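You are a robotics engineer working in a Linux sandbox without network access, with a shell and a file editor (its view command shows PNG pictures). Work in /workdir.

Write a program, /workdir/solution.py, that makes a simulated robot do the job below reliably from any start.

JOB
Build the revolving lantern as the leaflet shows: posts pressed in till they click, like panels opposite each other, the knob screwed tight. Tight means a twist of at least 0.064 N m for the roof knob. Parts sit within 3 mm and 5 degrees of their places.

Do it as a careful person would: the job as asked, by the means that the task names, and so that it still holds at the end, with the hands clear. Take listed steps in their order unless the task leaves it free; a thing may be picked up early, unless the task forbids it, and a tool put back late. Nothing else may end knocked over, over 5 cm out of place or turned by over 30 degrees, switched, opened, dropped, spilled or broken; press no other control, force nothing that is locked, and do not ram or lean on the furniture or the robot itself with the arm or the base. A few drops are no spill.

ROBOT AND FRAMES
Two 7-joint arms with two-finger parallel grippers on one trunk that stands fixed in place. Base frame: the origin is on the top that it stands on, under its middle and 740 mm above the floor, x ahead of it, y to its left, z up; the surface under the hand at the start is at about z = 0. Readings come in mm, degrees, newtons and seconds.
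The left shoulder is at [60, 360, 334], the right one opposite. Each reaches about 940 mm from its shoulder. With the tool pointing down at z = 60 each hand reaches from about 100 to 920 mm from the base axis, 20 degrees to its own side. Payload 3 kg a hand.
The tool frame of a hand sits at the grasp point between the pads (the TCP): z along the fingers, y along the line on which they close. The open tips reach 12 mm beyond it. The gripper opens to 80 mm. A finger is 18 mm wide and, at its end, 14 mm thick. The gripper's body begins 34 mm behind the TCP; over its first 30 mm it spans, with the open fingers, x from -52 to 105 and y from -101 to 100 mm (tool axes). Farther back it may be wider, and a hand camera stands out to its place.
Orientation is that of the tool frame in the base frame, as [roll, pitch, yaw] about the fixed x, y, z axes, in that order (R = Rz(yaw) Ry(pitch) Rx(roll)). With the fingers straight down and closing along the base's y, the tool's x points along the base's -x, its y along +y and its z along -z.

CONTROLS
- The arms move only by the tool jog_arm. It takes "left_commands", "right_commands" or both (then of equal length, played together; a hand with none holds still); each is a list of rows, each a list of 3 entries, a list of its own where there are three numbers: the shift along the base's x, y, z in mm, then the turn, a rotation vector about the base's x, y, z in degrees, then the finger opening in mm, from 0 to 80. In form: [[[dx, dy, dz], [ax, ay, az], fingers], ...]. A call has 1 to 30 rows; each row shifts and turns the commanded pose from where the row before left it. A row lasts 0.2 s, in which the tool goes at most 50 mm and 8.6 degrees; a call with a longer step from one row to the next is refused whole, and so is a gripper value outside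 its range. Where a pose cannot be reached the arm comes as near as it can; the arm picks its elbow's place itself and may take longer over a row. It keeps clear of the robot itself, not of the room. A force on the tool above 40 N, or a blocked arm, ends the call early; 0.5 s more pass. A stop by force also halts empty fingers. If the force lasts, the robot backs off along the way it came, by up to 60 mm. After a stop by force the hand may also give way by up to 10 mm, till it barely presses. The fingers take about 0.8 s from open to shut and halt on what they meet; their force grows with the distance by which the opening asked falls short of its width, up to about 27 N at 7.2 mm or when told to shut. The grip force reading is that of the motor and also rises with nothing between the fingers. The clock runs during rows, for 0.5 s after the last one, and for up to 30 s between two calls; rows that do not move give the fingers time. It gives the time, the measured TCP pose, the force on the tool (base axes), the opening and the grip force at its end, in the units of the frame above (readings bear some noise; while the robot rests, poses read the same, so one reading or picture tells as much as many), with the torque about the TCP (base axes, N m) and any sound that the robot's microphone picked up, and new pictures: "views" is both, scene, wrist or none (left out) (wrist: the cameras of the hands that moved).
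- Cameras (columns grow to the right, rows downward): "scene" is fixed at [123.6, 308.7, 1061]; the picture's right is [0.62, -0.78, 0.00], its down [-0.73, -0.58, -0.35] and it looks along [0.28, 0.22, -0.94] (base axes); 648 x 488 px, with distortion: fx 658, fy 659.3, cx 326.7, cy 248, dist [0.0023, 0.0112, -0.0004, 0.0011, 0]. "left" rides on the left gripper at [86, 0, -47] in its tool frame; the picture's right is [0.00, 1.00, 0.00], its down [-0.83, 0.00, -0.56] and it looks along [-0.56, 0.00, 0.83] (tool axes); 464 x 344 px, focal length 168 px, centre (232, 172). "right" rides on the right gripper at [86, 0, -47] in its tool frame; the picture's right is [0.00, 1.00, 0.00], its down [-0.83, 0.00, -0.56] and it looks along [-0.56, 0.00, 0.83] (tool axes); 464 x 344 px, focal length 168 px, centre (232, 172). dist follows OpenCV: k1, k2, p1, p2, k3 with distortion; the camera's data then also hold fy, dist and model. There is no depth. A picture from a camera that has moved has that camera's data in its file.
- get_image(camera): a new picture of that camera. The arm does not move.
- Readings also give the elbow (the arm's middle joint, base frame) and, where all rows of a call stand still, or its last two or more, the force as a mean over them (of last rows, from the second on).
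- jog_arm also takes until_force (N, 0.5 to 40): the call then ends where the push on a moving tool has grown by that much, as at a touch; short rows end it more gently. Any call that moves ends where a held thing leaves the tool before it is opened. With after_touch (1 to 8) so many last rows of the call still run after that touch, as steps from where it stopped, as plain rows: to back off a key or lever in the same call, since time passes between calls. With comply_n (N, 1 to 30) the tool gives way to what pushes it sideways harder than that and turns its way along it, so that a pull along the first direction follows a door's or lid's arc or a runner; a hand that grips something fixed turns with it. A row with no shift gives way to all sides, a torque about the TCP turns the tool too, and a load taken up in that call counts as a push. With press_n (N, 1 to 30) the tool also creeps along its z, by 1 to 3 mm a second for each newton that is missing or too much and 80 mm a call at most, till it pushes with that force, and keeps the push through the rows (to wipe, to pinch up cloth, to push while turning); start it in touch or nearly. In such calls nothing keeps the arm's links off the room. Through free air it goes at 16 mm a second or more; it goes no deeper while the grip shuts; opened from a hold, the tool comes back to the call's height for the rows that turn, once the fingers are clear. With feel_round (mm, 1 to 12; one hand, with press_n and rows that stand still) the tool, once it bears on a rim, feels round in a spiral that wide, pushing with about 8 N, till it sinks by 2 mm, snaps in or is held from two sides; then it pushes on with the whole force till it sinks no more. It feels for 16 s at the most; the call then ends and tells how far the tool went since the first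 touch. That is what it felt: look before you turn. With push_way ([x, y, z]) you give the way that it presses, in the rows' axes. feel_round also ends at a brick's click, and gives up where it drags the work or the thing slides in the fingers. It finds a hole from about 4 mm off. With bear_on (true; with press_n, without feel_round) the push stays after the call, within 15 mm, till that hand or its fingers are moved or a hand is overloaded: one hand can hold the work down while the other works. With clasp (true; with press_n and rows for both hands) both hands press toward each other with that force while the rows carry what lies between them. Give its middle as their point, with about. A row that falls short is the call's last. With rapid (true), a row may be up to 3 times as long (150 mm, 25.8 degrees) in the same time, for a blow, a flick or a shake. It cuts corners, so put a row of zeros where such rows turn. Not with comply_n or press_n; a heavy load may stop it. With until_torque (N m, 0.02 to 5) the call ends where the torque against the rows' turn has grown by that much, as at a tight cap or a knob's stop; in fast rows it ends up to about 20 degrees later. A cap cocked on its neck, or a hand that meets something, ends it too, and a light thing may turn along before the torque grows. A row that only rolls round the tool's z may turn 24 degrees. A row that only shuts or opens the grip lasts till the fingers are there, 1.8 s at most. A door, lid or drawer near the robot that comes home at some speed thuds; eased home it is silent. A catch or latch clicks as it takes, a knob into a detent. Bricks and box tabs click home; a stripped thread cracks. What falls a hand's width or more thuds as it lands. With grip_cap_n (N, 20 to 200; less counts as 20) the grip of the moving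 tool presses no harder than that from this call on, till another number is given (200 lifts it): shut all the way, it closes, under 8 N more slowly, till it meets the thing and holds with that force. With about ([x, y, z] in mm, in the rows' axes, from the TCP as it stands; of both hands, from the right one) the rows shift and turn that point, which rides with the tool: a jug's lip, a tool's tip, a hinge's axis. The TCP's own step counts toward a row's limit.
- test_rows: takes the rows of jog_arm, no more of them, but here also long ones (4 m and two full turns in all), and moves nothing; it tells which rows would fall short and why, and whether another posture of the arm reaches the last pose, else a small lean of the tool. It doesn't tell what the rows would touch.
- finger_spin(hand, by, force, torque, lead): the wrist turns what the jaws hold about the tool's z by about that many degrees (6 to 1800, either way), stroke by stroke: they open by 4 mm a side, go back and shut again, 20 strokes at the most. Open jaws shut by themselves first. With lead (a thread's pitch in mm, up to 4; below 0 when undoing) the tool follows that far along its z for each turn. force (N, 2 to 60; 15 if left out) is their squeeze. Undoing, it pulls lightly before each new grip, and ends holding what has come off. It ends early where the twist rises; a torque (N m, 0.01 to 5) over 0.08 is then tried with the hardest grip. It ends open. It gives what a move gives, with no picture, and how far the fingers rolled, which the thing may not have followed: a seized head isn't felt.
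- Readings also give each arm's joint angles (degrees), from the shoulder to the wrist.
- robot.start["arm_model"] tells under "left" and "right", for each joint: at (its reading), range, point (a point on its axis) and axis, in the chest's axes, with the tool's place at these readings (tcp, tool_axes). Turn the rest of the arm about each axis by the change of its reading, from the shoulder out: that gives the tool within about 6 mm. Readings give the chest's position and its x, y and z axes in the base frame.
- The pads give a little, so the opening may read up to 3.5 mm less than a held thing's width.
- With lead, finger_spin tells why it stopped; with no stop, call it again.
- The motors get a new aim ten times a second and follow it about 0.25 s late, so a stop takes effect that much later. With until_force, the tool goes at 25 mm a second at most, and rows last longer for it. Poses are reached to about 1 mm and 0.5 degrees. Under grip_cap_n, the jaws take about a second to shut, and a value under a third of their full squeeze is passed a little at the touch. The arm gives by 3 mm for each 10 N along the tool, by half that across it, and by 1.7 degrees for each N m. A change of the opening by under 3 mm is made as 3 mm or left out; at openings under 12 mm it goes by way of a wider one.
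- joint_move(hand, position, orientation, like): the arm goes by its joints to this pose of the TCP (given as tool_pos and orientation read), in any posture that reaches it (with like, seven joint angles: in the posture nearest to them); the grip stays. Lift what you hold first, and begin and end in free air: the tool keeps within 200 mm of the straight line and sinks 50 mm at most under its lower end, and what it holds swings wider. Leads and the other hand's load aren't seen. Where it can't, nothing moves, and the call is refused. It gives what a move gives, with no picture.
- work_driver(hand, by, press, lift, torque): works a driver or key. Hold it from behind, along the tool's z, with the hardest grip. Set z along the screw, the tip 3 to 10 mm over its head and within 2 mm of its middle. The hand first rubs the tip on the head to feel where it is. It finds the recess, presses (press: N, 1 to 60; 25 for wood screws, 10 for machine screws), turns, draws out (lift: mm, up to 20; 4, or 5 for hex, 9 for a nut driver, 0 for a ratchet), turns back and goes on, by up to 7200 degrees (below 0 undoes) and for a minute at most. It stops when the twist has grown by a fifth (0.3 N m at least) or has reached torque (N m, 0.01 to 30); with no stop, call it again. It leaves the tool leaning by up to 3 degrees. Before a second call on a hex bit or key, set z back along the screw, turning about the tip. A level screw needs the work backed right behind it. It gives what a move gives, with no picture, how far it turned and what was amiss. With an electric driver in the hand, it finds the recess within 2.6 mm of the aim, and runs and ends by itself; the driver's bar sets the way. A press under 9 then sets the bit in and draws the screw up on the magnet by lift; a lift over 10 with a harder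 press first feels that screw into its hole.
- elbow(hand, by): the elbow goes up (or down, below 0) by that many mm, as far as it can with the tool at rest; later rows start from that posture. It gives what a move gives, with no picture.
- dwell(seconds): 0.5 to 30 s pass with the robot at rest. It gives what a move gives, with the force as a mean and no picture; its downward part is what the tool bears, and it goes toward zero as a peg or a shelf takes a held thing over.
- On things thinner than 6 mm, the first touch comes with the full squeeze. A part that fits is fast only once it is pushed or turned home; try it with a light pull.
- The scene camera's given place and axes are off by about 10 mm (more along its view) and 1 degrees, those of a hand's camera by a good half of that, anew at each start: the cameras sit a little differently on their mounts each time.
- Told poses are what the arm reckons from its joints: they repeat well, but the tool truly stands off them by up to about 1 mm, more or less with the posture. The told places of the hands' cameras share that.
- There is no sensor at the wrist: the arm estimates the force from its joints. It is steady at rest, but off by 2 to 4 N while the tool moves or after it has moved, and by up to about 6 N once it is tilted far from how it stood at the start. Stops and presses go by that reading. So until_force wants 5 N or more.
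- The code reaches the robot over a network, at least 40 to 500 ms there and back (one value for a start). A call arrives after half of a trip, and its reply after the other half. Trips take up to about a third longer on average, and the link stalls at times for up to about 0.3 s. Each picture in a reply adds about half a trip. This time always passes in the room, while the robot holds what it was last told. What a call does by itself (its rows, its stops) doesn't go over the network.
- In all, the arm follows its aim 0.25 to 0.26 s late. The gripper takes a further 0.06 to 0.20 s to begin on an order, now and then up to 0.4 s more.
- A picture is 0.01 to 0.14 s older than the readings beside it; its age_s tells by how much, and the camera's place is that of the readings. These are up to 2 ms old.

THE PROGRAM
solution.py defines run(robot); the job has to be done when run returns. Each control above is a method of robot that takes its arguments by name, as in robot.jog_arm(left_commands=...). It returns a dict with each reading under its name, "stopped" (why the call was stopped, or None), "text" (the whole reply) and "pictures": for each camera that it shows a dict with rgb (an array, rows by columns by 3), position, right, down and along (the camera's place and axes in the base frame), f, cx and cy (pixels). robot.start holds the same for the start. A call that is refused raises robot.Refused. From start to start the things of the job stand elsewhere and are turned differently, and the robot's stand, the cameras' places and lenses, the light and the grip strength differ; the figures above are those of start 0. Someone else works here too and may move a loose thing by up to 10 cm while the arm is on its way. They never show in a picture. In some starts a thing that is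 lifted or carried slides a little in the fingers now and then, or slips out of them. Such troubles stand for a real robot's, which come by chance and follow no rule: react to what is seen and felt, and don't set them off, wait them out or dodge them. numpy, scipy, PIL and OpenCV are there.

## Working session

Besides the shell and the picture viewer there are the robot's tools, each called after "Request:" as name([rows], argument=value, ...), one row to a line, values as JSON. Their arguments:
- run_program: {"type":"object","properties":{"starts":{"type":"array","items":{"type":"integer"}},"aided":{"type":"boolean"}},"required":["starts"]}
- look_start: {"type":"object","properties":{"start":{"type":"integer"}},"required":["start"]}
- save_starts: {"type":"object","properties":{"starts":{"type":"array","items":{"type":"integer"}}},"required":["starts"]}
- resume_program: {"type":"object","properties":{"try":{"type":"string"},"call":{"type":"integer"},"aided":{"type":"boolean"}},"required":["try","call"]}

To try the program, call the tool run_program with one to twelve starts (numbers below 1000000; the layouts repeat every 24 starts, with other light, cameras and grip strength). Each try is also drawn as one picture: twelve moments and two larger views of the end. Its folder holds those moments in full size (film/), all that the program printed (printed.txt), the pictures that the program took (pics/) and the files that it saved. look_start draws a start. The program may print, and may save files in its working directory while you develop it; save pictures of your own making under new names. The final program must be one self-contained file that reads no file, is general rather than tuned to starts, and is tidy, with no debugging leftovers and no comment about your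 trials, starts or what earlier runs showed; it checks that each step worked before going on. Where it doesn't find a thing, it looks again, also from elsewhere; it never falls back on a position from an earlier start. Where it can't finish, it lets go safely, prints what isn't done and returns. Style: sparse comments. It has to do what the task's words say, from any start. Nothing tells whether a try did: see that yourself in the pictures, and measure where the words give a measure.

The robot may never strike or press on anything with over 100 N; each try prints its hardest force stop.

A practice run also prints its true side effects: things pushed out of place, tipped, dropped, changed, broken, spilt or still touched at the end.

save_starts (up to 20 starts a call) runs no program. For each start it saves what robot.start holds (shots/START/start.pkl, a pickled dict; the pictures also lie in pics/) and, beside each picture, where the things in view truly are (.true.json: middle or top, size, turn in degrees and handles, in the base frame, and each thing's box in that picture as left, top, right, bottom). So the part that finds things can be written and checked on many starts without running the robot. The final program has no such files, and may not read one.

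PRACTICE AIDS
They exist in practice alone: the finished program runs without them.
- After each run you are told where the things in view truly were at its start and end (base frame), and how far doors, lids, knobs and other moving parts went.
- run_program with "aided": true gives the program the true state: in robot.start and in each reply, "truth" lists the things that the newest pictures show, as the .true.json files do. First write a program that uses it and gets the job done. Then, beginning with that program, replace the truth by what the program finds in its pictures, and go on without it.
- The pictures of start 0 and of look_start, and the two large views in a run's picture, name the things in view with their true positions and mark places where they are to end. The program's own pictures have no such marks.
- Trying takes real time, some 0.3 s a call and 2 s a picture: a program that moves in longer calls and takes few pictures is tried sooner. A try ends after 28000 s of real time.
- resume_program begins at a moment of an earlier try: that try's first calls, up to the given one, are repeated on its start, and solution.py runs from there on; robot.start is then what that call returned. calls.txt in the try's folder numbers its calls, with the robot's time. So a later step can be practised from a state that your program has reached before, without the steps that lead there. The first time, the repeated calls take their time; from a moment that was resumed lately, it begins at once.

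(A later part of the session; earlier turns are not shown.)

```bash
cd /workdir && cat src/g_handle.py
```

```text
# ---------------------------------------------------------------- handling

class Load:
    """A thing in the fingers, with its frame in the tool's."""

    def __init__(self, arm, thing, held, slant):
        self.arm, self.thing, self.gap = arm, thing, arm.gap
        self.held = self.origin = held
        self.source, self.slant, self.slid, self.fast = thing.frame, slant, 0.0, False
        width = GRIPS[thing.grip][1]
        self.least = arm.opening + 1.3 if thing.grip == "drum" else max(1.2, min(self.gap - 2.5, 0.7 * self.gap, width - 4))

    @property
    def frame(self):
        return self.arm.tool @ self.held


# Grasp points in the part's frame (the surest first), its width there, the opening to come with, the hand's tilts,
# and the yaws at which the part looks alike.
ROUND, SQUARE = np.arange(0, 360, 10), np.arange(0, 360, 90)
GRIPS = {"base": ([(0, 42.2, 27.8)], 52, 68, (0, -10, 10, -20, -32), SQUARE),
         "lamp": ([(0, 0, 22.5), (0, 0, 22.5)], 36, 52, (0, -12, 12, -18, -25, -34, -42, -47, 24), ROUND),
         "spindle": ([(0, 0, 76), (0, 0, 102.5)], 6, 26, (0, -12, 12, -24, -34, -44), ROUND),
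         "drum": ([(0, 0, 39)], 56, 76, (0, -12, 12), ROUND),
         "post": ([(0, 0, 108), (0, 0, 114)], 18, 36, (0, -10, 10, -20, -35), SQUARE),
         "panel": ([(0, 0, 91), (0, 0, 101), (0, 0, 115)], 3, 18, (0, -10, 10, -20), (0, 180)),
         "frame": ([(0, 54, 12.3)], 28, 48, (0, -10, 10, -20, -32), SQUARE),
         "roof": ([(0, 0, 56.7)], 22, 42, (0, -10, 10, -20), SQUARE),
         "knob": ([(0, 0, 14.5)], 26, 44, (0,), ROUND),
         "tip": ([(0, 0, 71)], 4, 22, (0, -10, 10), ROUND)}


def tip_depth(tilt):
    return 12 * np.cos(np.radians(tilt)) + 9 * abs(np.sin(np.radians(tilt)))


def grasps(thing):
    """Tool poses in the part's frame, each with its price."""
    kind = thing.grip
    points, _, _, tilts, _ = GRIPS[kind]
    yaws = {"base": (0, 180), "frame": (0, 180), "roof": (0, 15, -15, 30, -30)}.get(kind, (0,))
    for (rank, point), tilt, yaw in itertools.product(enumerate(points), tilts, yaws):
        shift = np.zeros(3)
        if kind in ("base", "lamp", "frame", "roof", "tip") or (kind == "spindle" and rank):
            shift[[0, 2]] = -(10 - 9 * rank if kind == "lamp" else 6) * np.sin(np.radians(tilt)), tip_depth(tilt) - 12
        yield pose(point + turn((0, 0, yaw)) @ shift, downward(yaw, tilt)), 3 * rank ** 2 + abs(tilt) / 12 + abs(wrap(yaw, 180)) / 30
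    if thing.fallen and kind in RODS:
        lean = lean_of(thing.frame)
        for z, tilt in itertools.product((112, 100) if kind == "post" else (74, 64), (45, 50, 35, 20, 0, -20)):
            aside = max(least_height(tilt - lean) - apply(thing.frame, (0, 0, z))[2], 0)
            if aside < 11.5:
                yield pose((-aside, 0, z), downward(0, tilt)), abs(tilt) / 12 + aside / 4


def shut_to(thing, held):
    """The opening to ask for; the drum's wall and the spindle's tip are only eased in."""
    if thing.grip == "drum":
        return 44 if abs(held[1, 2]) > 0.5 else 51
    return 3 if thing.grip == "tip" else 0


def knee(tool):
    """How far a hand has to go straight up to be clear of what it has gripped."""
    return 42 if tool[2, 3] > 70 else 18


def raised(tool, rise, slant):
    """The pose `rise` further up a way that starts between the fingers and then leans by `slant`."""
    between = UP - tool[2, 1] * tool[:3, 1]
    aside = min(rise, knee(tool)) * (between / max(between[2], 0.3) - UP) * (1, 1, 0)
    return moved(tool, rise * UP + aside + np.interp(rise, (knee(tool), 108), (0, 90)) * slant)


class Handler:
    def __init__(self, robot):
        self.robot = robot
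        self.arms = [Arm(robot, hand) for hand in HANDS]
        self.things, self.base, self.active, self.load = [], None, None, None
        self.clutter = np.zeros(GRID.shape[:2], np.float32)
        self.shunned, self.hindered, self.doubts, self.caution = [], [], [], 0.0
        self.body = (robot_shape([arm.shoulder for arm in self.arms]), np.eye(4))

    def note(self, *words, **data):
        pass

    def space(self, *without):
        return Space(height_map([(t.shape, t.frame) for t in self.things if t not in without]), self.clutter)

    def around(self, position, *without, radius=260):
        return [self.body] + [(t.shape, t.frame) for t in self.things
                              if t not in without and np.linalg.norm(t.place[:2] - position[:2]) < radius]

    def polar(self, arm, bearing, radius, z, tilt=0.0):
        return pose(arm.shoulder * (1, 1, 0) + turn((0, 0, bearing)) @ (radius, 0, z), downward(bearing, tilt))

    def travel(self, arm, goal, height=260.0, look=False):
        for attempt in range(3):
            route = self.way(arm, goal, height) if attempt < 2 else None
            if route is None:
                height = max(height, 300) + 60
                arm.go(moved(arm.tool, max(height - arm.tool[2, 3], 1) * UP))
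                self.note("JOINT MOVE", arm.refusal, arm=arm)
                arm.swing(moved(goal, max(height - goal[2, 3], 0) * UP))
            arrived = route is None or arm.go(*route[:-1])
            self.check_load()
            if arm.reading["stopped"]:
                self.note("BUMP", arm=arm)
                self.caution += 40
                raise Blocked("the %s hand met something on its way" % arm.hand)
            arm.raise_elbow()
            if arrived:
                break
            self.note("REROUTE", arm=arm)
        self.settle(arm, goal, look)

    def way(self, arm, goal, height, start=(), onward=()):
        """A route through `start` to the goal that clears all things and that the arm can follow, also `onward`."""
        here, load = start[-1] if start else arm.tool, self.load
        space = self.space(*[load.thing] if load else [])
        carried = load.thing.points(load.held) if load and load.arm is arm else NOTHING
        inward, ahead = unit((arm.shoulder - here[:3, 3]) * (1, 1, 0)), np.array([1.0, 0, 0])
        routes, height = [], height + self.caution
        for detour, side, reach, least in ((0, ahead, 2000, 230), (0, ahead, 520, 230), (90, ahead, 2000, 230), (130, inward, 2000, 230),
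                                           (180, ahead, 2000, 230), (200, inward, 2000, 0), (200, unit(inward + ahead), 2000, 0)):
            lead = [here, moved(here, detour * side)]
            rise = max(space.headroom(lead, arm.opening, carried), min(height, least)) - here[2, 3]
            lead = [moved(tool, max(rise, 0) * UP) for tool in lead]
            z = max(height, space.headroom(arm.arc(lead[1], goal, height, reach), arm.opening, carried))
            route = lead * (detour > 0) + arm.arc(lead[1], goal, z, reach) + [goal]
            routes.append((z + 25 * (reach < 2000) + 2 * detour, route))
        for _, route in sorted(routes, key=lambda entry: entry[0]):
            if arm.reaches(list(start) + route + list(onward)):
                return route
        return None

    def settle(self, arm, goal, look=False, **options):
        for _ in range(3):
            arm.go(goal, step=35, rest=1, look=look, **options)
            self.check_load()
            if apart(arm.tool, goal) < 3 and not arm.reading["stopped"]:
                return
            if arm.reading["stopped"]:
                break
        self.note("short", arm=arm)
        raise Blocked("the %s hand could not get to %s" % (arm.hand, goal[:3, 3].round()))

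    def park(self, arm):
        self.unwind(arm)
        self.travel(arm, self.polar(arm, PARKING[arm.hand], 480, 360, -30), 360)
        self.unwind(arm, 20)

    def unwind(self, arm, twist=75):
        """Brings an elbow that has swung out back over its shoulder."""
        self.note("posture", arm.hand, arm.swivel(), arm.joints.round(), arm.solve([arm.tool])[0][0].round())
        if (arm.swivel() > 85 or abs(arm.joints[2]) > twist) and not self.load:
            arm.go(moved(arm.tool, max(380 - arm.tool[2, 3], 1) * UP))
            bearing, radius = arm.bearing(arm.tool[:3, 3])
            if arm.tool[2, 3] > 300:
                with contextlib.suppress(Blocked):
                    arm.swing(self.polar(arm, bearing, np.clip(radius, 440, 560), 380, -10))
            self.note("UNWOUND", arm.hand, arm.swivel(), arm.joints.round(), arm=arm)

    def use(self, arm):
        if self.active not in (None, arm):
            self.park(self.active)
        self.active = arm
        self.unwind(arm)

    def rate(self, arm, tools, gap, space, top, carried=None):
        """The prices of coming down to the tool poses from the height `top`, a row for each way, and the ways' slants."""
        tools = np.array(tools)
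        own, cost = arm.strain(tools), np.full(len(tools), 80.0)
        if (own < 20).any():
            cost[own < 20] = space.cost(arm, tools[own < 20], gap)
        bearing, radius = self.arms[0].bearing(tools[:, :3, 3])
        prices, slants = np.full((4, len(tools)), 99.0), np.zeros((4, len(tools), 3))
        for row, side in enumerate((None, 0, 65, -65)):
            which = np.flatnonzero((cost < 50) & (side is None or (radius < 290) & (carried is not None)))
            if not len(which):
                break
            if row:
                angle = np.radians(bearing + side)
                slants[row] = 0.9 * np.column_stack([np.cos(angle), np.sin(angle), 0 * angle])
            rises = (18, 45, 75, 108, 200) if row else (45, 100, 200)
            way = np.array([raised(tools[k], np.clip(top - tools[k, 2, 3], 0, rise), slants[row, k])
                            for rise in rises for k in which])
            strain = np.maximum(own[which], arm.strain(way).reshape(len(rises), -1).max(0))
            passing = space.cost(arm, way, gap, carried).reshape(len(rises), -1).max(0) + 0.8 if row else 0
            prices[row, which] = strain + 60 * (strain >= 20) + np.maximum(cost[which], passing) + 0.8 * (row > 0)
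        return prices, slants

    def pick(self, options, test):
        """What `test` gives for the cheapest option (price, arm, tool, slant, ...) that passes it."""
        def mark(arm, tool, slant):
            return np.concatenate([[arm.shoulder[1]], 1.6 * tool[:3, :3].ravel(), tool[:3, 3] / 60, slant])

        options = [option for option in options if option[0] < 56]
        marks = np.reshape([mark(*option[1:4]) for option in options], (-1, 16))
        prices = np.array([option[0] for option in options])
        for entry in self.shunned:
            prices += 15 * np.exp(-0.5 * ((marks - mark(*entry)) ** 2).sum(1))
        for _ in range(min(len(options), 90)):
            k = prices.argmin()
            result = test(*options[k][1:])
            self.note("==" if result else "  no", options[k][1].hand, float(options[k][0]), "tilt %.0f yaw %.0f" % (180 - lean_of(options[k][2]), yaw_of(options[k][2])),
                      options[k][3][:2], "" if result else options[k][1].refusal[22:])
            if result:
                return result
            prices += 3 * np.exp(-((marks - marks[k]) ** 2).sum(1))
            prices[k] = np.inf
        return None

    def refit(self, thing, views, shift=3.0, reaches=(6, 4, 2, 2), frame=None):
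        """The share of the thing's edges that the views show near where it was, and its frame there."""
        frame = thing.frame if frame is None else frame
        x, share, layout = refine(thing.kind, frame, views, self.around(frame[:3, 3], thing), shift, reaches)
        self.note("refit", thing.kind, x, share, entries=layout(x))
        return share, layout(x)[0][3]

    def refit_leaning(self, thing, views):
        """Like refit, for the spindle or the drum in its place, which may have tipped to the wall of the lamp's hole."""
        upright = self.base.frame @ thing.seat
        others = self.around(thing.place, thing, *[t for t in self.things if t.kind == "spindle"])

        def layout(x):
            frame = swayed(upright, x, (0, 0, 29 - thing.seat[2, 3]))
            return [(view, view.camera, thing.shape, frame, others) for view in views]

        starts = [np.zeros(6)] + [np.append(np.zeros(3), turn((0, 0, yaw)) @ (3.5, 0, 0)) for yaw in range(0, 360, 30)]
        x, share, _ = max((fit(layout, (0.5, 0.5, 0.5, 3, 3, 0.1), (3, 2, 2), start) for start in starts), key=lambda entry: entry[1])
        self.note("leaning", thing.kind, x, share, entries=layout(x))
        return share, layout(x)[0][3]

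    def refit_lantern(self, views, shift=2.0, reaches=(5, 3, 2, 2)):
        held = [self.load.thing] if self.load else []
        parts = [self.base] + [t for t in self.things if t.seat is not None and t not in held
                               and t.kind in ("post", "panel", "frame", "roof")]
        others = self.around(self.base.place, *parts, *held) + [(t.shape, self.load.frame) for t in held]
        hiders = [others + [(t.shape, t.frame) for t in parts if t is not part] for part in parts]
        start = moved(self.base.frame, -self.base.place[2] * UP)

        def layout(x):
            frame = swayed(start, x)
            return [(view, view.camera, part.shape, frame if part is self.base else frame @ part.seat, hider)
                    for view in views for part, hider in zip(parts, hiders)]

        x, share, _ = fit(layout, (shift, shift, 0.3, 0.05, 0.05, shift), reaches)
        self.note("lantern", x, share, entries=layout(x))
        return share, swayed(start, x)

    def place_lantern(self, frame):
        self.base.frame = flat(*frame[:3, 3], yaw_of(frame))
        for part in self.things:
            if part.seat is not None:
                part.frame = self.base.frame @ part.seat

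    def refit_held(self, load, view):
        """Measures how the thing lies in the fingers, where it may have slid."""
        thing, panel = load.thing, load.thing.kind == "panel"
        others = self.around(view.tool[:3, 3], thing)
        spin = 2.0 if thing.kind == "roof" else 0.4
        swing = 0.3 if thing.kind in SLIM else 0.8
        down = -view.tool[2, :3] * (1, 0, 1)

        def attempt(slide, pitch, give):
            origin = nudge([*(slide * down), 0, pitch, 0]) @ load.origin
            spread = (0.2, 0.3, give, swing, 0.2, spin) if panel else (0.7 * give, 0.3, 0.7 * give, swing, give, spin)
            x, share, level = fit(lambda x: [(view, view.camera, thing.shape, view.tool @ nudge(x) @ origin, others)],
                                  spread, (4, 3, 2, 2))
            held = nudge(x) @ origin
            if panel:
                level = 0.012 * support(held, 1) + share
            return share + level, share, held

        def support(held, end):
            return np.interp(view.project(apply(view.tool @ held, ends[end]))[1], *supports[end])

        if panel:
            ends, supports = panel_ends(view, load.origin)
        worth, share, held = attempt(0, 0, 1)
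        slides = (0,) if thing.kind == "spindle" else (0, 3, 6, 10, 14, 18, -4)
        pitches = (0,) if panel or thing.kind == "spindle" and down[0] < -0.5 else (0, -5, 5)
        best = max((attempt(slide, pitch, 2) for slide in slides for pitch in pitches), key=lambda entry: entry[0])
        self.note("held", thing.kind, share, worth, best[0], entries=[(view, view.camera, thing.shape, view.tool @ held, others)])
        if best[0] > worth + 0.17 and best[1] > FAIR[thing.kind] - 0.12:
            _, share, held = best
            self.note("SLID", (held @ inverse(load.origin))[:3, 3], turn_of(held @ inverse(load.origin)))
            load.origin, load.slid = held, load.slid + max((held - load.origin)[:3, 3] @ down, 0)
        if panel:
            pitch = max(np.arange(-9, 9, 0.2), key=lambda p: support(nudge([0, 0, 0, 0, p, 0]) @ held, 0) - 0.5 * abs(p))
            held = nudge([0, 0, 0, 0, np.sign(pitch) * max(abs(pitch) - 0.3, 0), 0]) @ held
            self.note("  pitch", pitch)
        if share > FAIR[thing.kind] - 0.15:
            load.held = held
        self.check(load)

    def plan(self, thing, seats):
        """Ways to take the thing, each with the ways to bring it to one of the frames `seats`."""
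        _, width, opening, _, alike = GRIPS[thing.grip]
        space, plans = self.space(thing), []
        for arm, (grasp, price) in itertools.product(self.arms, grasps(thing)):
            holds = [flat(yaw=yaw) @ grasp for yaw in alike]
            top = 170 + grasp[2, 3]
            tools = thing.frame @ np.array(holds)
            if (tools[:, 2, 2] > -0.5).all():
                continue
            take, slants = self.rate(arm, tools, opening, space, top, thing.points(inverse(grasp)))
            roll = np.abs(tools[:, 2, 1])
            take += 12 * (1 - roll / roll.max()) if thing.grip == "tip" else 25 * roll * thing.fallen
            if take.min() > 56:
                continue
            give = self.rate(arm, [seat @ hold for seat in seats for hold in holds], width + 12, space, top)[0][0]
            goals = [seats[j // len(holds)] @ holds[j % len(holds)] for j in np.argsort(give)[:6] if give[j] < 56]
            price += give.min() + 0.2 * (arm is not self.active) + 15 * self.hindered.count((arm, thing))
            plans += [(price + take[row, i], arm, tools[i], slants[row, i], top, goals)
                      for row, i in np.argwhere(take < 56)]
        return plans

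    def feasible(self, arm, grasp, slant, top, goals):
        """Asks the robot whether it reaches all the way down to the grasp and on to one of the goals."""
        self.use(arm)
        way = [raised(grasp, rise, slant) for rise in (max(top - grasp[2, 3], 130), 108, 55, knee(grasp))]
        there = self.way(arm, way[0], 200, onward=way[1:] + [grasp] + way[::-1])
        for goal in goals if there else []:
            if self.way(arm, goal, top, there):
                return arm, grasp, slant, top, goal
        return None

    def choose(self, thing, seats, most=56):
        return self.pick([plan for plan in self.plan(thing, seats) if plan[0] < most], self.feasible)

    def seize(self, arm, thing, grasp, slant, top, opening=None):
        """Comes down on the thing with some looks at it and grips it."""
        arm.opening = float(opening or GRIPS[thing.grip][2])
        views, planned, hold = [], thing.frame, inverse(thing.frame) @ grasp
        above = raised(grasp, max(top - grasp[2, 3], 130), slant)
        try:
            for side in (70, -70) * (thing.kind in SLIM and not thing.fallen):
                aside = moved(above, side * above[:3, 1])
                if not views and arm.strain([aside])[0] < 10 and self.way(arm, aside, 200):
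                    self.travel(arm, aside, 200, look=True)
                    views.append(arm.view())
            self.travel(arm, above, 200)
        except Blocked:
            self.shunned += [(arm, grasp, slant)] * 3
            raise
        arm.make_way([raised(grasp, rise, slant) for rise in (108, 80, 55, knee(grasp), 0)])
        try:
            for rise, reaches in ((108, (8, 5, 3, 2)), (55, (5, 3, 2, 2))):
                self.settle(arm, raised(thing.frame @ hold, rise, slant), look=True, **({"until_force": 12} if rise < 100 else {}))
                views.append(arm.view())
                share, frame = self.refit(thing, views, reaches=reaches) if thing.seat is None else self.refit_leaning(thing, views)
                if share < FAIR[thing.kind] - 0.15 or apart(frame, planned) > 12:
                    raise Lost(thing, "is not where it was")
                thing.frame = frame
            grasp = thing.frame @ hold
            grasp = moved(grasp, max(2.2 - hand_points([grasp], arm.opening)[0, :, 2].min(), 0) * UP)
            arm.go(raised(grasp, knee(grasp), slant), grasp, step=9, rest=1, until_force=9)
            self.note("down", (inverse(grasp) @ arm.tool)[:3, 3], arm=arm)
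            if apart(arm.tool, grasp) > 4.5:
                raise Blocked("the %s hand was stopped over the %s" % (arm.hand, thing.kind))
        except Failed as trouble:
            if isinstance(trouble, Blocked):
                self.shunned.append((arm, grasp, slant))
            self.withdraw(arm, thing.frame @ hold, slant)
            raise Lost(thing, "could not be reached: %s" % trouble)
        held = inverse(arm.tool) @ thing.frame
        arm.grip(shut_to(thing, held))
        self.note("shut", arm=arm)
        held[1, 3] -= apply(held, hold[:3, 3])[1]
        self.load = Load(arm, thing, held, slant)
        return self.load

    def withdraw(self, arm, grasp, slant):
        rises = [rise for rise in (knee(grasp), 108, 170) if rise > arm.tool[2, 3] - grasp[2, 3]]
        arm.go(arm.tool, *[raised(grasp, rise, slant) for rise in rises], step=30)

    def take(self, arm, thing, grasp, slant, top, opening=None):
        """Grips the thing and lifts the hand to the height `top`."""
        load, grasp = self.seize(arm, thing, grasp, slant, top, opening), arm.tool
        try:
            self.check_load()
            if thing.kind in SLIM and not thing.fallen and lean_of(thing.frame) > 1.5:
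                load.source = flat(*thing.place, yaw_of(thing.frame))
                grasp = load.source @ inverse(load.held)
                arm.go(grasp, step=3, swing=1.5, rest=1)
            arm.go(raised(grasp, knee(grasp), slant), raised(grasp, knee(grasp) + 8, slant), step=7, look=bool(thing.holder))
            self.check_load()
            if thing.holder and self.hangs(thing.holder, load, load.source):
                self.set_down(load)
                raise Lost(thing, "is stuck in its holder")
            arm.go(raised(grasp, 108, slant), raised(grasp, max(top - grasp[2, 3], 109), slant), step=30)
            self.check_load()
        except Lost:
            arm.opening = float(opening or GRIPS[thing.grip][2])
            self.withdraw(arm, grasp, slant)
            raise
        return load

    def hangs(self, thing, load, source):
        """Whether the thing has come along with the held one, which was lifted off it at the frame `source`."""
        others, views = [(load.thing.shape, load.frame)] + self.around(thing.place, thing, load.thing), [load.arm.view()]
        stays, hangs = (refine_group([(thing.shape, np.eye(4))], frame, views, others, (5, 5, 2, 3, 3, 3), reaches=(9, 6, 3, 2))[0]
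                        for frame in (thing.frame, load.frame @ inverse(source) @ thing.frame))
        self.note("holder", stays, hangs)
        return hangs > max(stays + 0.1, 0.6)

    def check_load(self):
        load = self.load
        if load and load.arm.gap < load.least:
            self.load = None
            self.note("LOST", load.thing.kind, arm=load.arm)
            load.thing.frame = flat(*load.frame[:2, 3])
            raise Lost(load.thing, "is not in the fingers")

    def release(self, rise=60.0):
        load, self.load = self.load, None
        arm, load.thing.frame = load.arm, load.frame
        arm.grip(load.gap + (10 if load.thing.kind == "panel" else 14))
        arm.go(moved(arm.tool, rise * UP), step=15, look=True)

    def put_back(self, load):
        """Sets the held thing down where it was taken from."""
        arm, goal = load.arm, load.source @ inverse(load.held)
        arm.go(moved(arm.tool, max(250 - arm.tool[2, 3], 1) * UP), step=15)
        self.travel(arm, raised(goal, 130, load.slant), max(goal[2, 3] + 170, 250))
        arm.go(raised(goal, 108, load.slant), raised(goal, knee(goal), load.slant), step=8, until_force=7)
        self.set_down(load)
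        self.withdraw(arm, goal, load.slant)

    def set_down(self, load):
        load.arm.go(moved(load.source @ inverse(load.held), -UP), step=8, until_force=7)
        self.load, load.thing.frame = None, load.source
        load.arm.grip(load.gap + 14)

    def back_off(self):
        """Sets down what is held, in its old place if that can be done, and lifts the hand clear."""
        arm = self.active
        try:
            if self.load:
                self.put_back(self.load)
        except Failed:
            if self.load:
                arm.go(moved(arm.tool, (15 - arm.tool[2, 3]) * UP), step=8, until_force=6)
                self.release()
        arm.go(moved(arm.tool, max(240 - arm.tool[2, 3], 1) * UP), step=25, until_force=15)
```

```bash
cd /workdir && ls -la --time-style=full-iso runs/066_start86/ runs/066_start84/ runs/066_start103/ | cut -c20-120; ls -la --time-style=full-iso runs/066_start86/pics | tail -3; tail -12 runs/066_start86/calls.txt; free -m; nproc; cat dev/dlib.py
```

```text
t agent     4096 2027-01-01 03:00:46.629415030 +0000 .
t agent     4096 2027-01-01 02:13:27.793295292 +0000 ..
t agent    18954 1970-01-01 00:00:00.000000000 +0000 calls.txt
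t agent     4096 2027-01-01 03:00:46.481415023 +0000 film
t agent  1410578 1970-01-01 00:00:00.000000000 +0000 film.png
t agent 77659066 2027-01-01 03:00:06.509413337 +0000 log.pkl
t agent    45970 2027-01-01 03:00:06.249994717 +0000 notes.txt
t agent    12288 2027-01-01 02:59:44.041412390 +0000 pics
t agent        0 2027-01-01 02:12:24.403557647 +0000 printed.txt
t agent   126709 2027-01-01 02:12:23.915009257 +0000 solution.py
t agent     2091 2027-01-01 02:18:37.996934671 +0000 truth.pkl



t agent     4096 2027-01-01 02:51:51.593392463 +0000 .
t agent     4096 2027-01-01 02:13:27.793295292 +0000 ..
t agent    15079 1970-01-01 00:00:00.000000000 +0000 calls.txt
t agent     4096 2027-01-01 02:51:51.257392449 +0000 film
t agent  1424030 1970-01-01 00:00:00.000000000 +0000 film.png
t agent 74299827 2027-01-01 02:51:22.501391236 +0000 log.pkl
t agent    39816 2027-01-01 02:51:22.338202527 +0000 notes.txt
t agent    12288 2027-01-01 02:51:06.961390580 +0000 pics
t agent        0 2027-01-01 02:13:04.141294295 +0000 printed.txt
t agent   126709 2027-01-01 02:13:03.740710393 +0000 solution.py
t agent     2086 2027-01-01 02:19:37.184884296 +0000 truth.pkl



t agent    4096 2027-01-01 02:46:10.145378061 +0000 .
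t agent    4096 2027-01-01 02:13:27.793295292 +0000 ..
t agent   13705 1970-01-01 00:00:00.000000000 +0000 calls.txt
t agent    4096 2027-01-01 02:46:09.329378027 +0000 film
t agent 1565081 1970-01-01 00:00:00.000000000 +0000 film.png
t agent   33036 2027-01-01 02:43:16.185370724 +0000 notes.txt
t agent   12288 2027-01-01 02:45:41.969376873 +0000 pics
t agent       0 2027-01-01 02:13:23.479547351 +0000 printed.txt
t agent  126709 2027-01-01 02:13:23.137801167 +0000 solution.py
t agent    2086 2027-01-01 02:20:29.084792158 +0000 truth.pkl
-rw-r--r-- 1 agent agent 251621 1970-01-01 00:00:00.000000000 +0000 715_left.png
-rw-r--r-- 1 agent agent    199 1970-01-01 00:00:00.000000000 +0000 719_left.json
-rw-r--r-- 1 agent agent 263928 1970-01-01 00:00:00.000000000 +0000 719_left.png
657 1166.7 s test_rows
658 1172.8 s jog_arm
659 1174.2 s jog_arm
660 1174.5 s test_rows
661 1174.6 s test_rows
662 1178.6 s jog_arm
663 1179.7 s elbow
664 1181.1 s jog_arm
665 1181.3 s test_rows
666 1181.5 s test_rows
667 1185.5 s jog_arm
668 1186.8 s jog_arm
               total        used        free      shared  buff/cache   available
Mem:            3984         356        3457          13         422        3627
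Swap:              0           0           0
2
import pickle, traceback, time
np.set_printoptions(precision=2, suppress=True, linewidth=190)
NAMES={'lantern base':'base','round lamp':'lamp','brass spindle':'spindle','picture drum':'drum','top frame':'frame','lantern roof':'roof','grooved post':'post','roof knob':'knob','red lantern panel':'panel','yellow lantern panel':'panel'}
_call=Arm.call
def _logged(self,name,**k):
    r=_call(self,name,**k)
    if 'passed its limit' in r['text'] or 'leant' in r['text']:
        open('notes.txt','a').write('HARD %s t%.0f %s %s %s\n'%(name,r['clock'],self.hand,self.tool[:3,3].round(),[l[:150] for l in r['text'].split('\n') if 'its limit' in l or 'leant' in l]))
    return r
Arm.call=_logged
class Logged:
    LOG=[]; VIEWS=[]; TEXT=[]
    def note(self,*words,arm=None,entries=None,**data):
        s=' '.join(('%.2f'%w if isinstance(w,float) else str(w)) for w in words)
        if arm is not None:
            r=arm.reading; extra=[l for l in r['text'].split('\n') if l.strip() and not l.startswith(('clock','left_','right_','chest','left joints','right joints','stops so'))]
            s+=' %s t%.0f %s F%s M%s gap %.1f/%.0f %s'%(arm.hand[0],r['clock'],arm.tool[:3,3].round(1),arm.force,r[arm.hand+'_moment'],arm.gap,r[arm.hand+'_grasp_force'],' | '.join(extra)[:260])
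        if entries is not None:
            names={id(v):k for k,v in SHAPES.items()}; E=[]
            for e in entries:
                if not any(e[0] is v for v in self.VIEWS): self.VIEWS.append(e[0])
                E.append(([e[0] is v for v in self.VIEWS].index(True),e[1],names.get(id(e[2])),e[3],[(names.get(id(a)),b) for a,b in e[4]]))
            s='#%d '%len(self.LOG)+s; self.LOG.append(E)
        self.TEXT.append(s); open('notes.txt','a').write(s+'\n')
    def dump(self):
        V=[dict(v.__dict__,rgb=v.rgb.astype(np.uint8),fingers=None) for v in self.VIEWS]
        pickle.dump((V,self.LOG),open('log.pkl','wb'))
    def truth(self,arm,*kinds,near=None):
        for t in arm.reading.get('truth',[]):
            if NAMES.get(t['name']) in kinds and (near is None or np.hypot(*(np.array(t['centre'][:2])-near[:2]))<110): self.note('    truth',t['name'],t['centre'],t['yaw'],t['tilt'],t['foot_top_z'])
    def check(self,load):
        h={'lamp':12,'spindle':52,'drum':29,'post':68.5,'panel':54,'frame':5.5,'roof':36,'knob':18}[load.thing.kind]; c=apply(load.frame,(0,0,h))
        for t in load.arm.reading.get('truth',[]):
            if NAMES.get(t['name'])==load.thing.kind and np.linalg.norm(c-t['centre'])<30: self.note('    err',load.thing.kind,((t['centre']-c)@load.arm.tool[:3,:3]).round(1),'tilt',t['tilt'],'%.1f'%lean_of(load.frame))
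    def from_truth(self,tr):
        T=[]
        for t in tr:
            k=NAMES.get(t['name']); c=t['centre']
            if not k:
                if 'leaflet' in t['name']:
                    loc=apply(inverse(flat(c[0],c[1],0,t['yaw'])),lift(GRID,0)); m=(abs(loc[...,0])<210)&(abs(loc[...,1])<97)
                    self.clutter[m]=np.maximum(self.clutter[m],np.minimum((loc[...,1][m]+97)*1.9,265))
                elif 'hold' not in t['name']:
                    loc=apply(inverse(flat(c[0],c[1],0,t['yaw'])),lift(GRID,0)); m=(abs(loc[...,0])<t['size'][0]/2+2)&(abs(loc[...,1])<t['size'][1]/2+2)
                    self.clutter[m]=np.maximum(self.clutter[m],t['foot_top_z'][1])
                continue
            F=flat(c[0],c[1],t['foot_top_z'][0],t['yaw'])
            if k=='knob': F=flat(c[0],c[1],13,t['yaw'])@pose((0,0,0),turn((0,90,0)))@pose((0,0,-18))
            T.append(Thing(k,F,t['name'].split()[0] if k=='panel' else None))
        P=sorted([t for t in T if t.kind=='post'],key=lambda t:t.place[0]); T.append(Thing('rack',flat(*P[1].place[:2],0,yaw_of(P[1].frame)+90)))
        P=[t for t in T if t.kind=='panel']; T.append(Thing('stand',flat(*np.mean([p.place[:2] for p in P],0),0,yaw_of(P[0].frame))))
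        self.things=T; self.base=[t for t in T if t.kind=='base'][0]
        self.table=(GRID[...,1]<max(t.place[1] for t in T)+70)&(GRID[...,0]<700)
    def compare(self):
        for t in self.robot.start.get('truth',[]):
            k=NAMES.get(t['name']); C=[u for u in self.things if u.kind==k and (u.colour or '') in t['name']]
            if C:
                d=min(np.hypot(*(apply(u.frame,(0,0,18))-t['centre'])[:2]) for u in C)
                if d>4: self.note('    OFF',t['name'],'%.0f'%d)
        pickle.dump(self.robot.start.get('truth',[]),open('truth.pkl','wb'))
```

```bash
cd /workdir && cat src/h_build.py src/i_run.py
```

```text
# ---------------------------------------------------------------- building

# Height over its seat from which a part can strike, how far short of the seat it counts as in, and the push to send it home.
FITS = {"lamp": (8, 5, 8), "spindle": (16, 7, 0), "drum": (67, 6, 0), "post": (13, 7, 0), "panel": (110, 18, 6),
        "frame": (14, 7, 10), "roof": (10, 5, 10), "knob": (11, 9, 0)}
SIDES = [flat(yaw=yaw) @ flat(0, SOCKET, BASE_TOP) for yaw in SQUARE]
LEAD, TIGHT, STROKE, STROKES = 1.0, 0.064, 100, 20


class Builder(Righter):
    sure = False

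    def loose(self, kind, colour=None):
        return [t for t in self.things if t.kind == kind and t.seat is None and colour in (None, t.colour)]

    def fitted(self, kind):
        return [t for t in self.things if t.kind == kind and t.seat is not None]

    def track_lantern(self, views):
        """Corrects the lantern's place if the views show it; gives the share of its edges that they show."""
        share, frame = self.refit_lantern(views)
        if share < 0.72:
            share, frame = max((share, frame), self.refit_lantern(views, 8.0, (16, 10, 6, 3, 2)), key=lambda entry: entry[0])
        self.place_lantern(frame if share > 0.55 else self.base.frame)
        return share

    def aim(self, load):
        view = load.arm.view()
        self.refit_held(load, view)
        if self.track_lantern([view]) < 0.42 and not self.sure:
            raise Lost(self.base, "is not seen where it was")

    def lower(self, load, seat, offset):
        """Brings the held part down on its seat; gives how far above it the part has stopped."""
        arm, entry = load.arm, FITS[load.thing.kind][0]

        def goal(height):
            return moved(self.base.frame @ seat, height * UP + offset) @ inverse(load.held)

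        self.aim(load)
        for look, height in enumerate((entry + 14, entry + 6, entry + 8, entry + 8, entry + 8)):
            self.settle(arm, goal(height), look=True, until_force=10)
            self.aim(load)
            off = inverse(moved(self.base.frame @ seat, height * UP + offset)) @ load.frame
            self.note("off", off[:3, 3], turn_of(off))
            if look and np.linalg.norm(off[:2, 3]) < 1.8 and np.linalg.norm(turn_of(off)) < 1.5:
                break
        brisk = [goal(entry + 3), goal(5)]
        gentle = [goal(2.8 if load.thing.kind == "post" else -5 - load.slid)]
        arm.jog(arm.rows(brisk, None, 5) + arm.rows(gentle, brisk[-1], 2.5), until_force=7)
        self.note("in", load.frame[2, 3], arm=arm)
        self.check_load()
        return load.frame[2, 3] - seat[2, 3]

    def press(self, arm, force):
        """Pushes down with that force and eases off, but not so far that the lantern is lifted; true at a click."""
        arm.jog(arm.rest_rows(9), press_n=force, push_way=[0, 0, -1])
        self.note("press", arm=arm)
        heard = arm.heard
        arm.go(moved(arm.tool, 0.3 * max(arm.force[2] - 6, 0) * UP), step=4, rest=1)
        return heard or arm.heard

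    def click(self, load):
        """Lets go of a post and presses on its shoulders; a gripped post would jerk the drum off as it snaps in."""
        arm, shoulders = load.arm, apply(load.frame, (0, 0, 124.5))
        self.load, load.thing.frame = None, moved(load.frame, -2.8 * UP)
        arm.grip(32)
        tips = apply(arm.tool, (np.clip(-40 * arm.tool[2, 0], -8, 8), 0, 12))
        arm.go(moved(arm.tool, shoulders - tips), step=15)
        arm.grip(10)
        load.fast = load.fast or any(self.press(arm, force) for force in (16, 24, 30, 30))
        if not load.fast:
            self.doubts.append("a post was not heard to click")
        arm.go(moved(arm.tool, 6 * UP), step=4)
        arm.grip(32)
        arm.go(moved(arm.tool, 32 * UP), step=15, look=True)

    def insert(self, load, seat):
        arm, kind = load.arm, load.thing.kind
        entry, within, push = FITS[kind]
        for attempt, offset in enumerate(((0, 0), (0, 0), (2, 0), (-2, 0), (0, 1.5), (0, -1.5), (4, 0), (-4, 0))):
            offset = unit(arm.tool[:3, :2].T * (1, 1, 0)).T @ offset
            if kind == "drum" and attempt:
                offset = offset / 2 + self.spindle_tip(arm) - apply(self.base.frame @ seat, (0, 0, 66)) * (1, 1, 0)
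            left = self.lower(load, seat, offset)
            load.fast |= kind == "post" and arm.heard
            if kind == "knob" and left >= within:
                self.press(arm, 7)
                left = load.frame[2, 3] - seat[2, 3]
            if left < within:
                break
            self.note("MISS", kind, left)
            stop = load.frame
            arm.go(moved(arm.tool, (max(entry - left, 0) + 18) * UP), step=6, look=True)
            self.check_load()
            if kind == "knob" and self.hangs(*self.fitted("roof"), load, stop):
                arm.go(moved(stop, -8 * UP) @ inverse(load.held), step=3, until_force=7)
                break
        else:
            raise Blocked("the %s does not go into its place" % kind)
        if push and left > 1:
            self.press(arm, push)

    def spindle_tip(self, arm):
        """Moves the drum out of the camera's way to see where the spindle points."""
        start = arm.tool
        arm.go(moved(start, -55 * start[:3, 0] * (1, 1, 0)), step=20, rest=1, look=True)
        self.check_load()
        frame = self.refit_leaning(self.fitted("spindle")[0], [arm.view()])[1]
        arm.go(start, step=20, rest=1, look=True)
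        return apply(frame, (0, 0, 104)) * (1, 1, 0)

    def deliver(self, load, seats, top):
        """Carries the held part to the best of the seats and puts it in; gives the seat's number and the part's frame there."""
        arm, kind = load.arm, load.thing.kind
        turned = [(index, seat @ flat(yaw=yaw)) for index, seat in enumerate(seats) for yaw in GRIPS[kind][4]]

        def test(arm, tool, slant, index, seat):
            return self.way(arm, moved(tool, -4 * UP), top) and (tool, index, seat)

        for _ in range(3):
            tools = [self.base.frame @ seat @ inverse(load.held) for _, seat in turned]
            prices = self.rate(arm, tools, load.gap + 14, self.space(load.thing), top)[0][0]
            choice = self.pick([(price, arm, tool, np.zeros(3), *entry) for price, tool, entry in zip(prices, tools, turned)], test)
            if not choice:
                break
            tool, index, seat = choice
            try:
                self.travel(arm, moved(tool, (FITS[kind][0] + 55) * UP), top, look=True)
                arm.make_way([moved(tool, -4 * UP)])
                self.insert(load, seat)
                return index, seat
            except Blocked as setback:
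                self.note("Blocked:", setback)
                self.shunned.append((arm, tool, np.zeros(3)))
                arm.go(moved(arm.tool, max(top - arm.tool[2, 3], 20) * UP), step=20)
        self.hindered.append((arm, load.thing))
        self.put_back(load)
        raise Lost(load.thing, "could not be brought to its place")

    def install(self, kind, seats, colour=None):
        """Puts a part of that kind on one of the seats, given in the base's frame, and tells on which."""
        thing, trouble = max(self.loose(kind, colour), key=lambda t: np.linalg.norm(t.slot[:2, 3]) if t.holder else 0), None
        self.sure = False
        for _ in range(8):
            try:
                if isinstance(trouble, Lost) and trouble.thing is self.base:
                    before = self.base.frame
                    self.find(self.base)
                    self.sure = apart(before, self.base.frame) < 4
                if trouble or kind == "knob":
                    self.find(thing)
                arm, grasp, slant, top, _ = self.prepare(thing, [self.base.frame @ seat for seat in seats])
                load = self.take(arm, thing, grasp, slant, top)
                index, seat = self.deliver(load, seats, top)
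                if kind == "knob":
                    self.screw(load, seat)
                elif kind == "post":
                    self.click(load)
                else:
                    self.release()
                self.truth(arm, thing.kind, "base", "drum", near=self.base.place)
                self.confirm(load, seat)
                return index
            except Setback as setback:
                self.note("Setback:", setback)
                trouble = setback
                self.back_off()
        raise Failed("the %s could not be fitted: %s" % (kind, trouble))

    def confirm(self, load, seat):
        """Counts the part as fitted if the camera shows it in its seat, if need be from other sides."""
        arm, thing = load.arm, load.thing
        left, views = thing.frame, [arm.view()]
        for again in (False, True):
            if again:
                arm.opening = 80.0
                views = self.look_at(arm, apply(left, (0, 0, 20)), (-50, 70), (200, 240, 280), -12) or views
            thing.seat, thing.frame = seat, self.base.frame @ seat
            if self.track_lantern(views) < 0.5 and again:
                self.search_lantern(views)
            leaning = thing.kind in ("spindle", "drum")
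            share, frame = self.refit_leaning(thing, views) if leaning else self.refit(thing, views, 1.0)
            off = inverse(thing.frame) @ frame
            self.note("seat", thing.kind, share, off[:3, 3], turn_of(off))
            seen = share > FAIR[thing.kind] - 0.05 and (leaning or np.linalg.norm(off[:3, 3]) < 3 and lean_of(off) < 4)
            if seen or again and load.fast:
                if thing.kind in ("lamp", "roof"):
                    thing.seat = inverse(self.base.frame) @ frame
                    self.place_lantern(self.base.frame)
                thing.holder, thing.grip = None, "tip" if thing.kind == "drum" else thing.kind
                return
        thing.seat, thing.frame = None, left
        raise Lost(thing, "does not sit right")

    def straighten(self, thing, allowed=2):
        """Sets the spindle, or the drum with it, upright where it has tipped in the lamp's hole; false if it is gone."""
        views, best = [self.active.view()], 0.0
        for _ in range(6):
            upright = self.base.frame @ thing.seat
            share, frame = self.refit_leaning(thing, views)
            best = max(best, share)
            self.truth(self.active, thing.kind, "base", near=self.base.place)
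            try:
                if share < FAIR[thing.kind] - 0.05:
                    self.active.opening = 80.0
                    views = self.look_at(self.active, apply(upright, (0, 0, 55)), (-30, 60), (170, 200, 240), -26) or views
                elif lean_of(frame) < allowed:
                    return True
                else:
                    thing.frame = frame
                    plan = self.choose(thing, [upright])
                    if not plan:
                        break
                    arm, grasp, slant, top, _ = plan
                    load = self.seize(arm, thing, grasp, slant, top)
                    arm.go(upright @ inverse(load.held), step=2, swing=1, rest=2)
                    self.release()
                    views, best = [arm.view()], 0.0
            except Setback as setback:
                self.note("Setback:", setback)
                self.back_off()
                views = [self.active.view()]
            self.track_lantern(views)
        self.doubts.append("the %s may not stand upright" % thing.kind)
        return best > FAIR[thing.kind] - 0.15

    def keep_drum(self):
        """Makes sure that the drum is still on its spindle, and puts it back there if it is not."""
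        drum, = self.fitted("drum")
        if not self.straighten(drum, 9):
            seat, drum.seat, drum.grip = drum.seat, None, "drum"
            self.find(drum)
            self.straighten(*self.fitted("spindle"))
            self.install("drum", [seat])

    def awkwardness(self, places):
        """The left arm's strain at the hardest of the later steps, with the lantern at each of these places."""
        holds = [[side @ pose((0, 0, 101), downward(yaw, tilt)) for yaw in (0, 180) for tilt in (0, 10)] for side in SIDES]
        holds.append([pose((0, 0, 210), downward(yaw)) for yaw in SQUARE])
        tools = np.array([flat(*place, 0, yaw_of(self.base.frame)) @ np.array(holds) for place in places])
        crowding = np.maximum(290 - self.arms[1].bearing(places)[1], 0) / 12
        return self.arms[0].strain(tools.reshape(-1, 4, 4)).reshape(tools.shape[:3]).min(2).max(1) + crowding ** 2

    def site(self, *without):
        """The best place that the base can be shifted to once those things are gone, and its price."""
        place, free = self.base.place[:2], self.clearance(self.base, *without)
        tall = np.minimum(cv2.distanceTransform((self.clutter < 90).astype(np.uint8), cv2.DIST_L2, 5), 45) * CELL
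        spots = GRID[::3, ::3][free[::3, ::3] > 104]
        way = place + np.linspace(0.25, 1, 8)[:, None, None] * (spots - place)
        spots = np.vstack([place, spots[free[cells(way)].min(0) > min(102, free[cells(place)] - 3)]])
        spots = spots[np.argsort(np.linalg.norm(spots - place, axis=1))[:200]]
        prices = 8 * self.awkwardness(spots) + 0.1 * np.linalg.norm(spots - place, axis=1) - 0.4 * tall[cells(spots)]
        return spots[prices.argmin()], prices.min()

    def shift_base(self, shift):
        """Grips the base between its well and its side and carries it just clear of the table."""
        base, space, options = self.base, self.space(self.base), []
        holds = [(base.frame @ flat(yaw=yaw) @ grasp, price) for yaw in SQUARE for grasp, price in grasps(base)]
        for arm in self.arms:
            tools = [moved(tool, share * shift) for share in np.linspace(0, 1, 4) for tool, _ in holds]
            prices = self.rate(arm, tools, GRIPS["base"][2], space, 200)[0][0].reshape(4, -1).max(0)
            options += [(price + extra, arm, tool, np.zeros(3), 200, [moved(tool, shift)]) for price, (tool, extra) in zip(prices, holds)]
        plan = self.pick(options, self.feasible)
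        if not plan:
            raise Setback("no hand can move the base")
        arm, grasp, slant, top, _ = plan
        self.seize(arm, base, grasp, slant, top)
        start = arm.tool
        arm.go(moved(start, 5 * UP), step=3)
        arm.go(moved(start, shift + 5 * UP), step=8, rest=1, until_force=12)
        self.note("dragged", shift, arm=arm)
        arm.go(moved(arm.tool, (start[2, 3] - arm.tool[2, 3]) * UP), step=2.5, until_force=6)
        self.release()
        self.find(base)

    def make_room(self):
        """Moves the base away from the robot if no hand could finish the lantern there; the drum makes way for it."""
        drum, = self.loose("drum")
        for _ in range(5):
            place = self.base.place[:2]
            if self.awkwardness([place])[0] < 3:
                return
            (near, dearer), (spot, price) = self.site(), self.site(drum)
            self.note("sites", near, dearer, spot, price)
            aside = np.linalg.norm(GRID[..., None, :] - np.linspace(place, spot, 12), axis=3).min(2) - 100
            stands = [flat(*spot) for spot in self.open_spots(np.minimum(self.clearance(drum), aside))]
            thing = drum if stands and price < dearer - 6 else self.base
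            try:
                if thing is drum:
                    self.carry(drum, self.prepare(drum, stands))
                elif np.linalg.norm(near - place) > 15:
                    self.shift_base(np.append(near - place, 0))
            except Setback as setback:
                self.note("Setback:", setback)
                self.back_off()
                self.find(thing)

    def spin(self, arm, by, torque):
        """Turns the knob along its thread; gives how far, and why it stopped, if it did."""
        reading = arm.call("finger_spin", hand=arm.hand, by=by, force=15, torque=torque, lead=np.sign(by) * LEAD)
        arm.opening = float(GRIPS["knob"][2])
        self.note("spin", arm=arm)
        return abs(reading["fingers rolled"]), reading["stopped"] or ""

    def poise(self, arm, place):
        """Brings the open fingers upright round the knob, wound back for a stroke."""
        middle = arm.bearing(place)[0] + 45 * arm.sense
        arm.grip(34)
        arm.jog(arm.roll_rows(wrap(yaw_of(arm.tool) + 180 - middle) - STROKE / 2, LEAD) + arm.rest_rows(1))
        if np.linalg.norm((arm.tool[:3, 3] - place) * (1, 1, 0.4)) > 0.7 or lean_of(arm.tool) < 179:
            arm.go(pose(place, downward(middle + STROKE / 2)), rest=1)

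    def run_down(self, arm, place):
        """Turns the knob nearly home, each stroke centred anew so that the lantern is not rocked."""
        arm.go(swayed(arm.tool, np.array([0, 0, 0, 0, 0, -30])))
        for _ in range(STROKES):
            self.poise(arm, place)
            arm.grip(GRIPS["knob"][1] - 5)
            arm.jog(arm.roll_rows(STROKE, LEAD) + arm.rest_rows(1), look=True)
            self.note("stroke", arm=arm)
            if arm.gap < GRIPS["knob"][1] - 3.5 or self.track_lantern([arm.view()]) < 0.42:
                return

    def screw(self, load, seat):
        """Runs the knob down until a second, harder try turns it no further; undoes it if it is not home then."""
        arm, knob, self.load = load.arm, load.thing, None
        place = np.append((load.frame + self.base.frame)[:2, 3] / 2, seat[2, 3] + 17)
        self.run_down(arm, place)
        for _ in range(6):
            self.poise(arm, place)
            if "torque" in self.spin(arm, 540, TIGHT * 1.25)[1]:
                self.poise(arm, place)
                turned, why = self.spin(arm, 60, TIGHT * 1.75)
                load.fast = turned < 20 and "torque" in why
            there = arm.gap > GRIPS["knob"][1] + 10.5  # the jaws end a spin some 12 mm wider than what they turned
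            if load.fast or not there:
                break
        views = [arm.view()]
        self.track_lantern(views)
        home = self.base.frame @ seat
        starts = [flat(*place[:2, 3], home[2, 3] + z) for place in (home, arm.tool) for z in range(8)]
        share, knob.frame = max((self.refit(knob, views, 1.5, (3, 2, 2), start) for start in starts), key=lambda entry: entry[0])
        self.note("knob", share, knob.place - home[:3, 3])
        self.truth(arm, "knob", near=self.base.place)
        if not there or share > FAIR["knob"] + 0.1 and knob.place[2] - home[2, 3] > 3.5:
            load.fast = False
        for _ in range(3 * (there and not load.fast)):
            if self.spin(arm, -1800, TIGHT * 3)[1]:
                break
        arm.grip(GRIPS["knob"][2])
        arm.go(moved(arm.tool, 50 * UP), step=15, look=True)
        if not load.fast:
            raise Lost(knob, "is not tight on the roof")

    def build(self):
        self.make_room()
        self.install("lamp", [flat(z=14)])
        axis = flat(*self.fitted("lamp")[0].seat[:2, 3])
        self.install("spindle", [axis @ flat(z=20)])
        self.straighten(*self.fitted("spindle"))
        self.install("drum", [axis @ flat(z=58)])
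        sockets = [flat(*corner, 9) for corner in CORNERS]
        while sockets:
            sockets.pop(self.install("post", sockets))
            self.keep_drum()
        first = self.install("panel", SIDES, "red")
        self.install("panel", [SIDES[first - 2]], "red")
        sides = [SIDES[first - 1], SIDES[first - 3]]
        while sides:
            sides.pop(self.install("panel", sides, "yellow"))
        self.install("frame", [flat(z=132)])
        self.straighten(*self.fitted("drum"))
        self.install("roof", [flat(z=136)])
        self.install("knob", [self.fitted("roof")[0].seat @ flat(z=61)])

    def retire(self):
        """Lets go of what is held and takes the hand away."""
        if self.active:
            try:
                self.back_off()
                self.park(self.active)
            except (Failed, self.robot.Refused) as trouble:
                self.doubts.append("the %s hand may not be clear: %s" % (self.active.hand, trouble))


def run(robot):
    builder = Builder(robot)
    try:
        builder.survey()
        builder.build()
        print("The lantern is built.")
    except Exception as trouble:
        missing = [kind for kind in FITS if builder.loose(kind) or not builder.things]
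        print("Not finished: %s. Still to fit: %s." % (trouble, ", ".join(missing)))
    builder.retire()
    for doubt in builder.doubts:
        print("In doubt: %s." % doubt)
```

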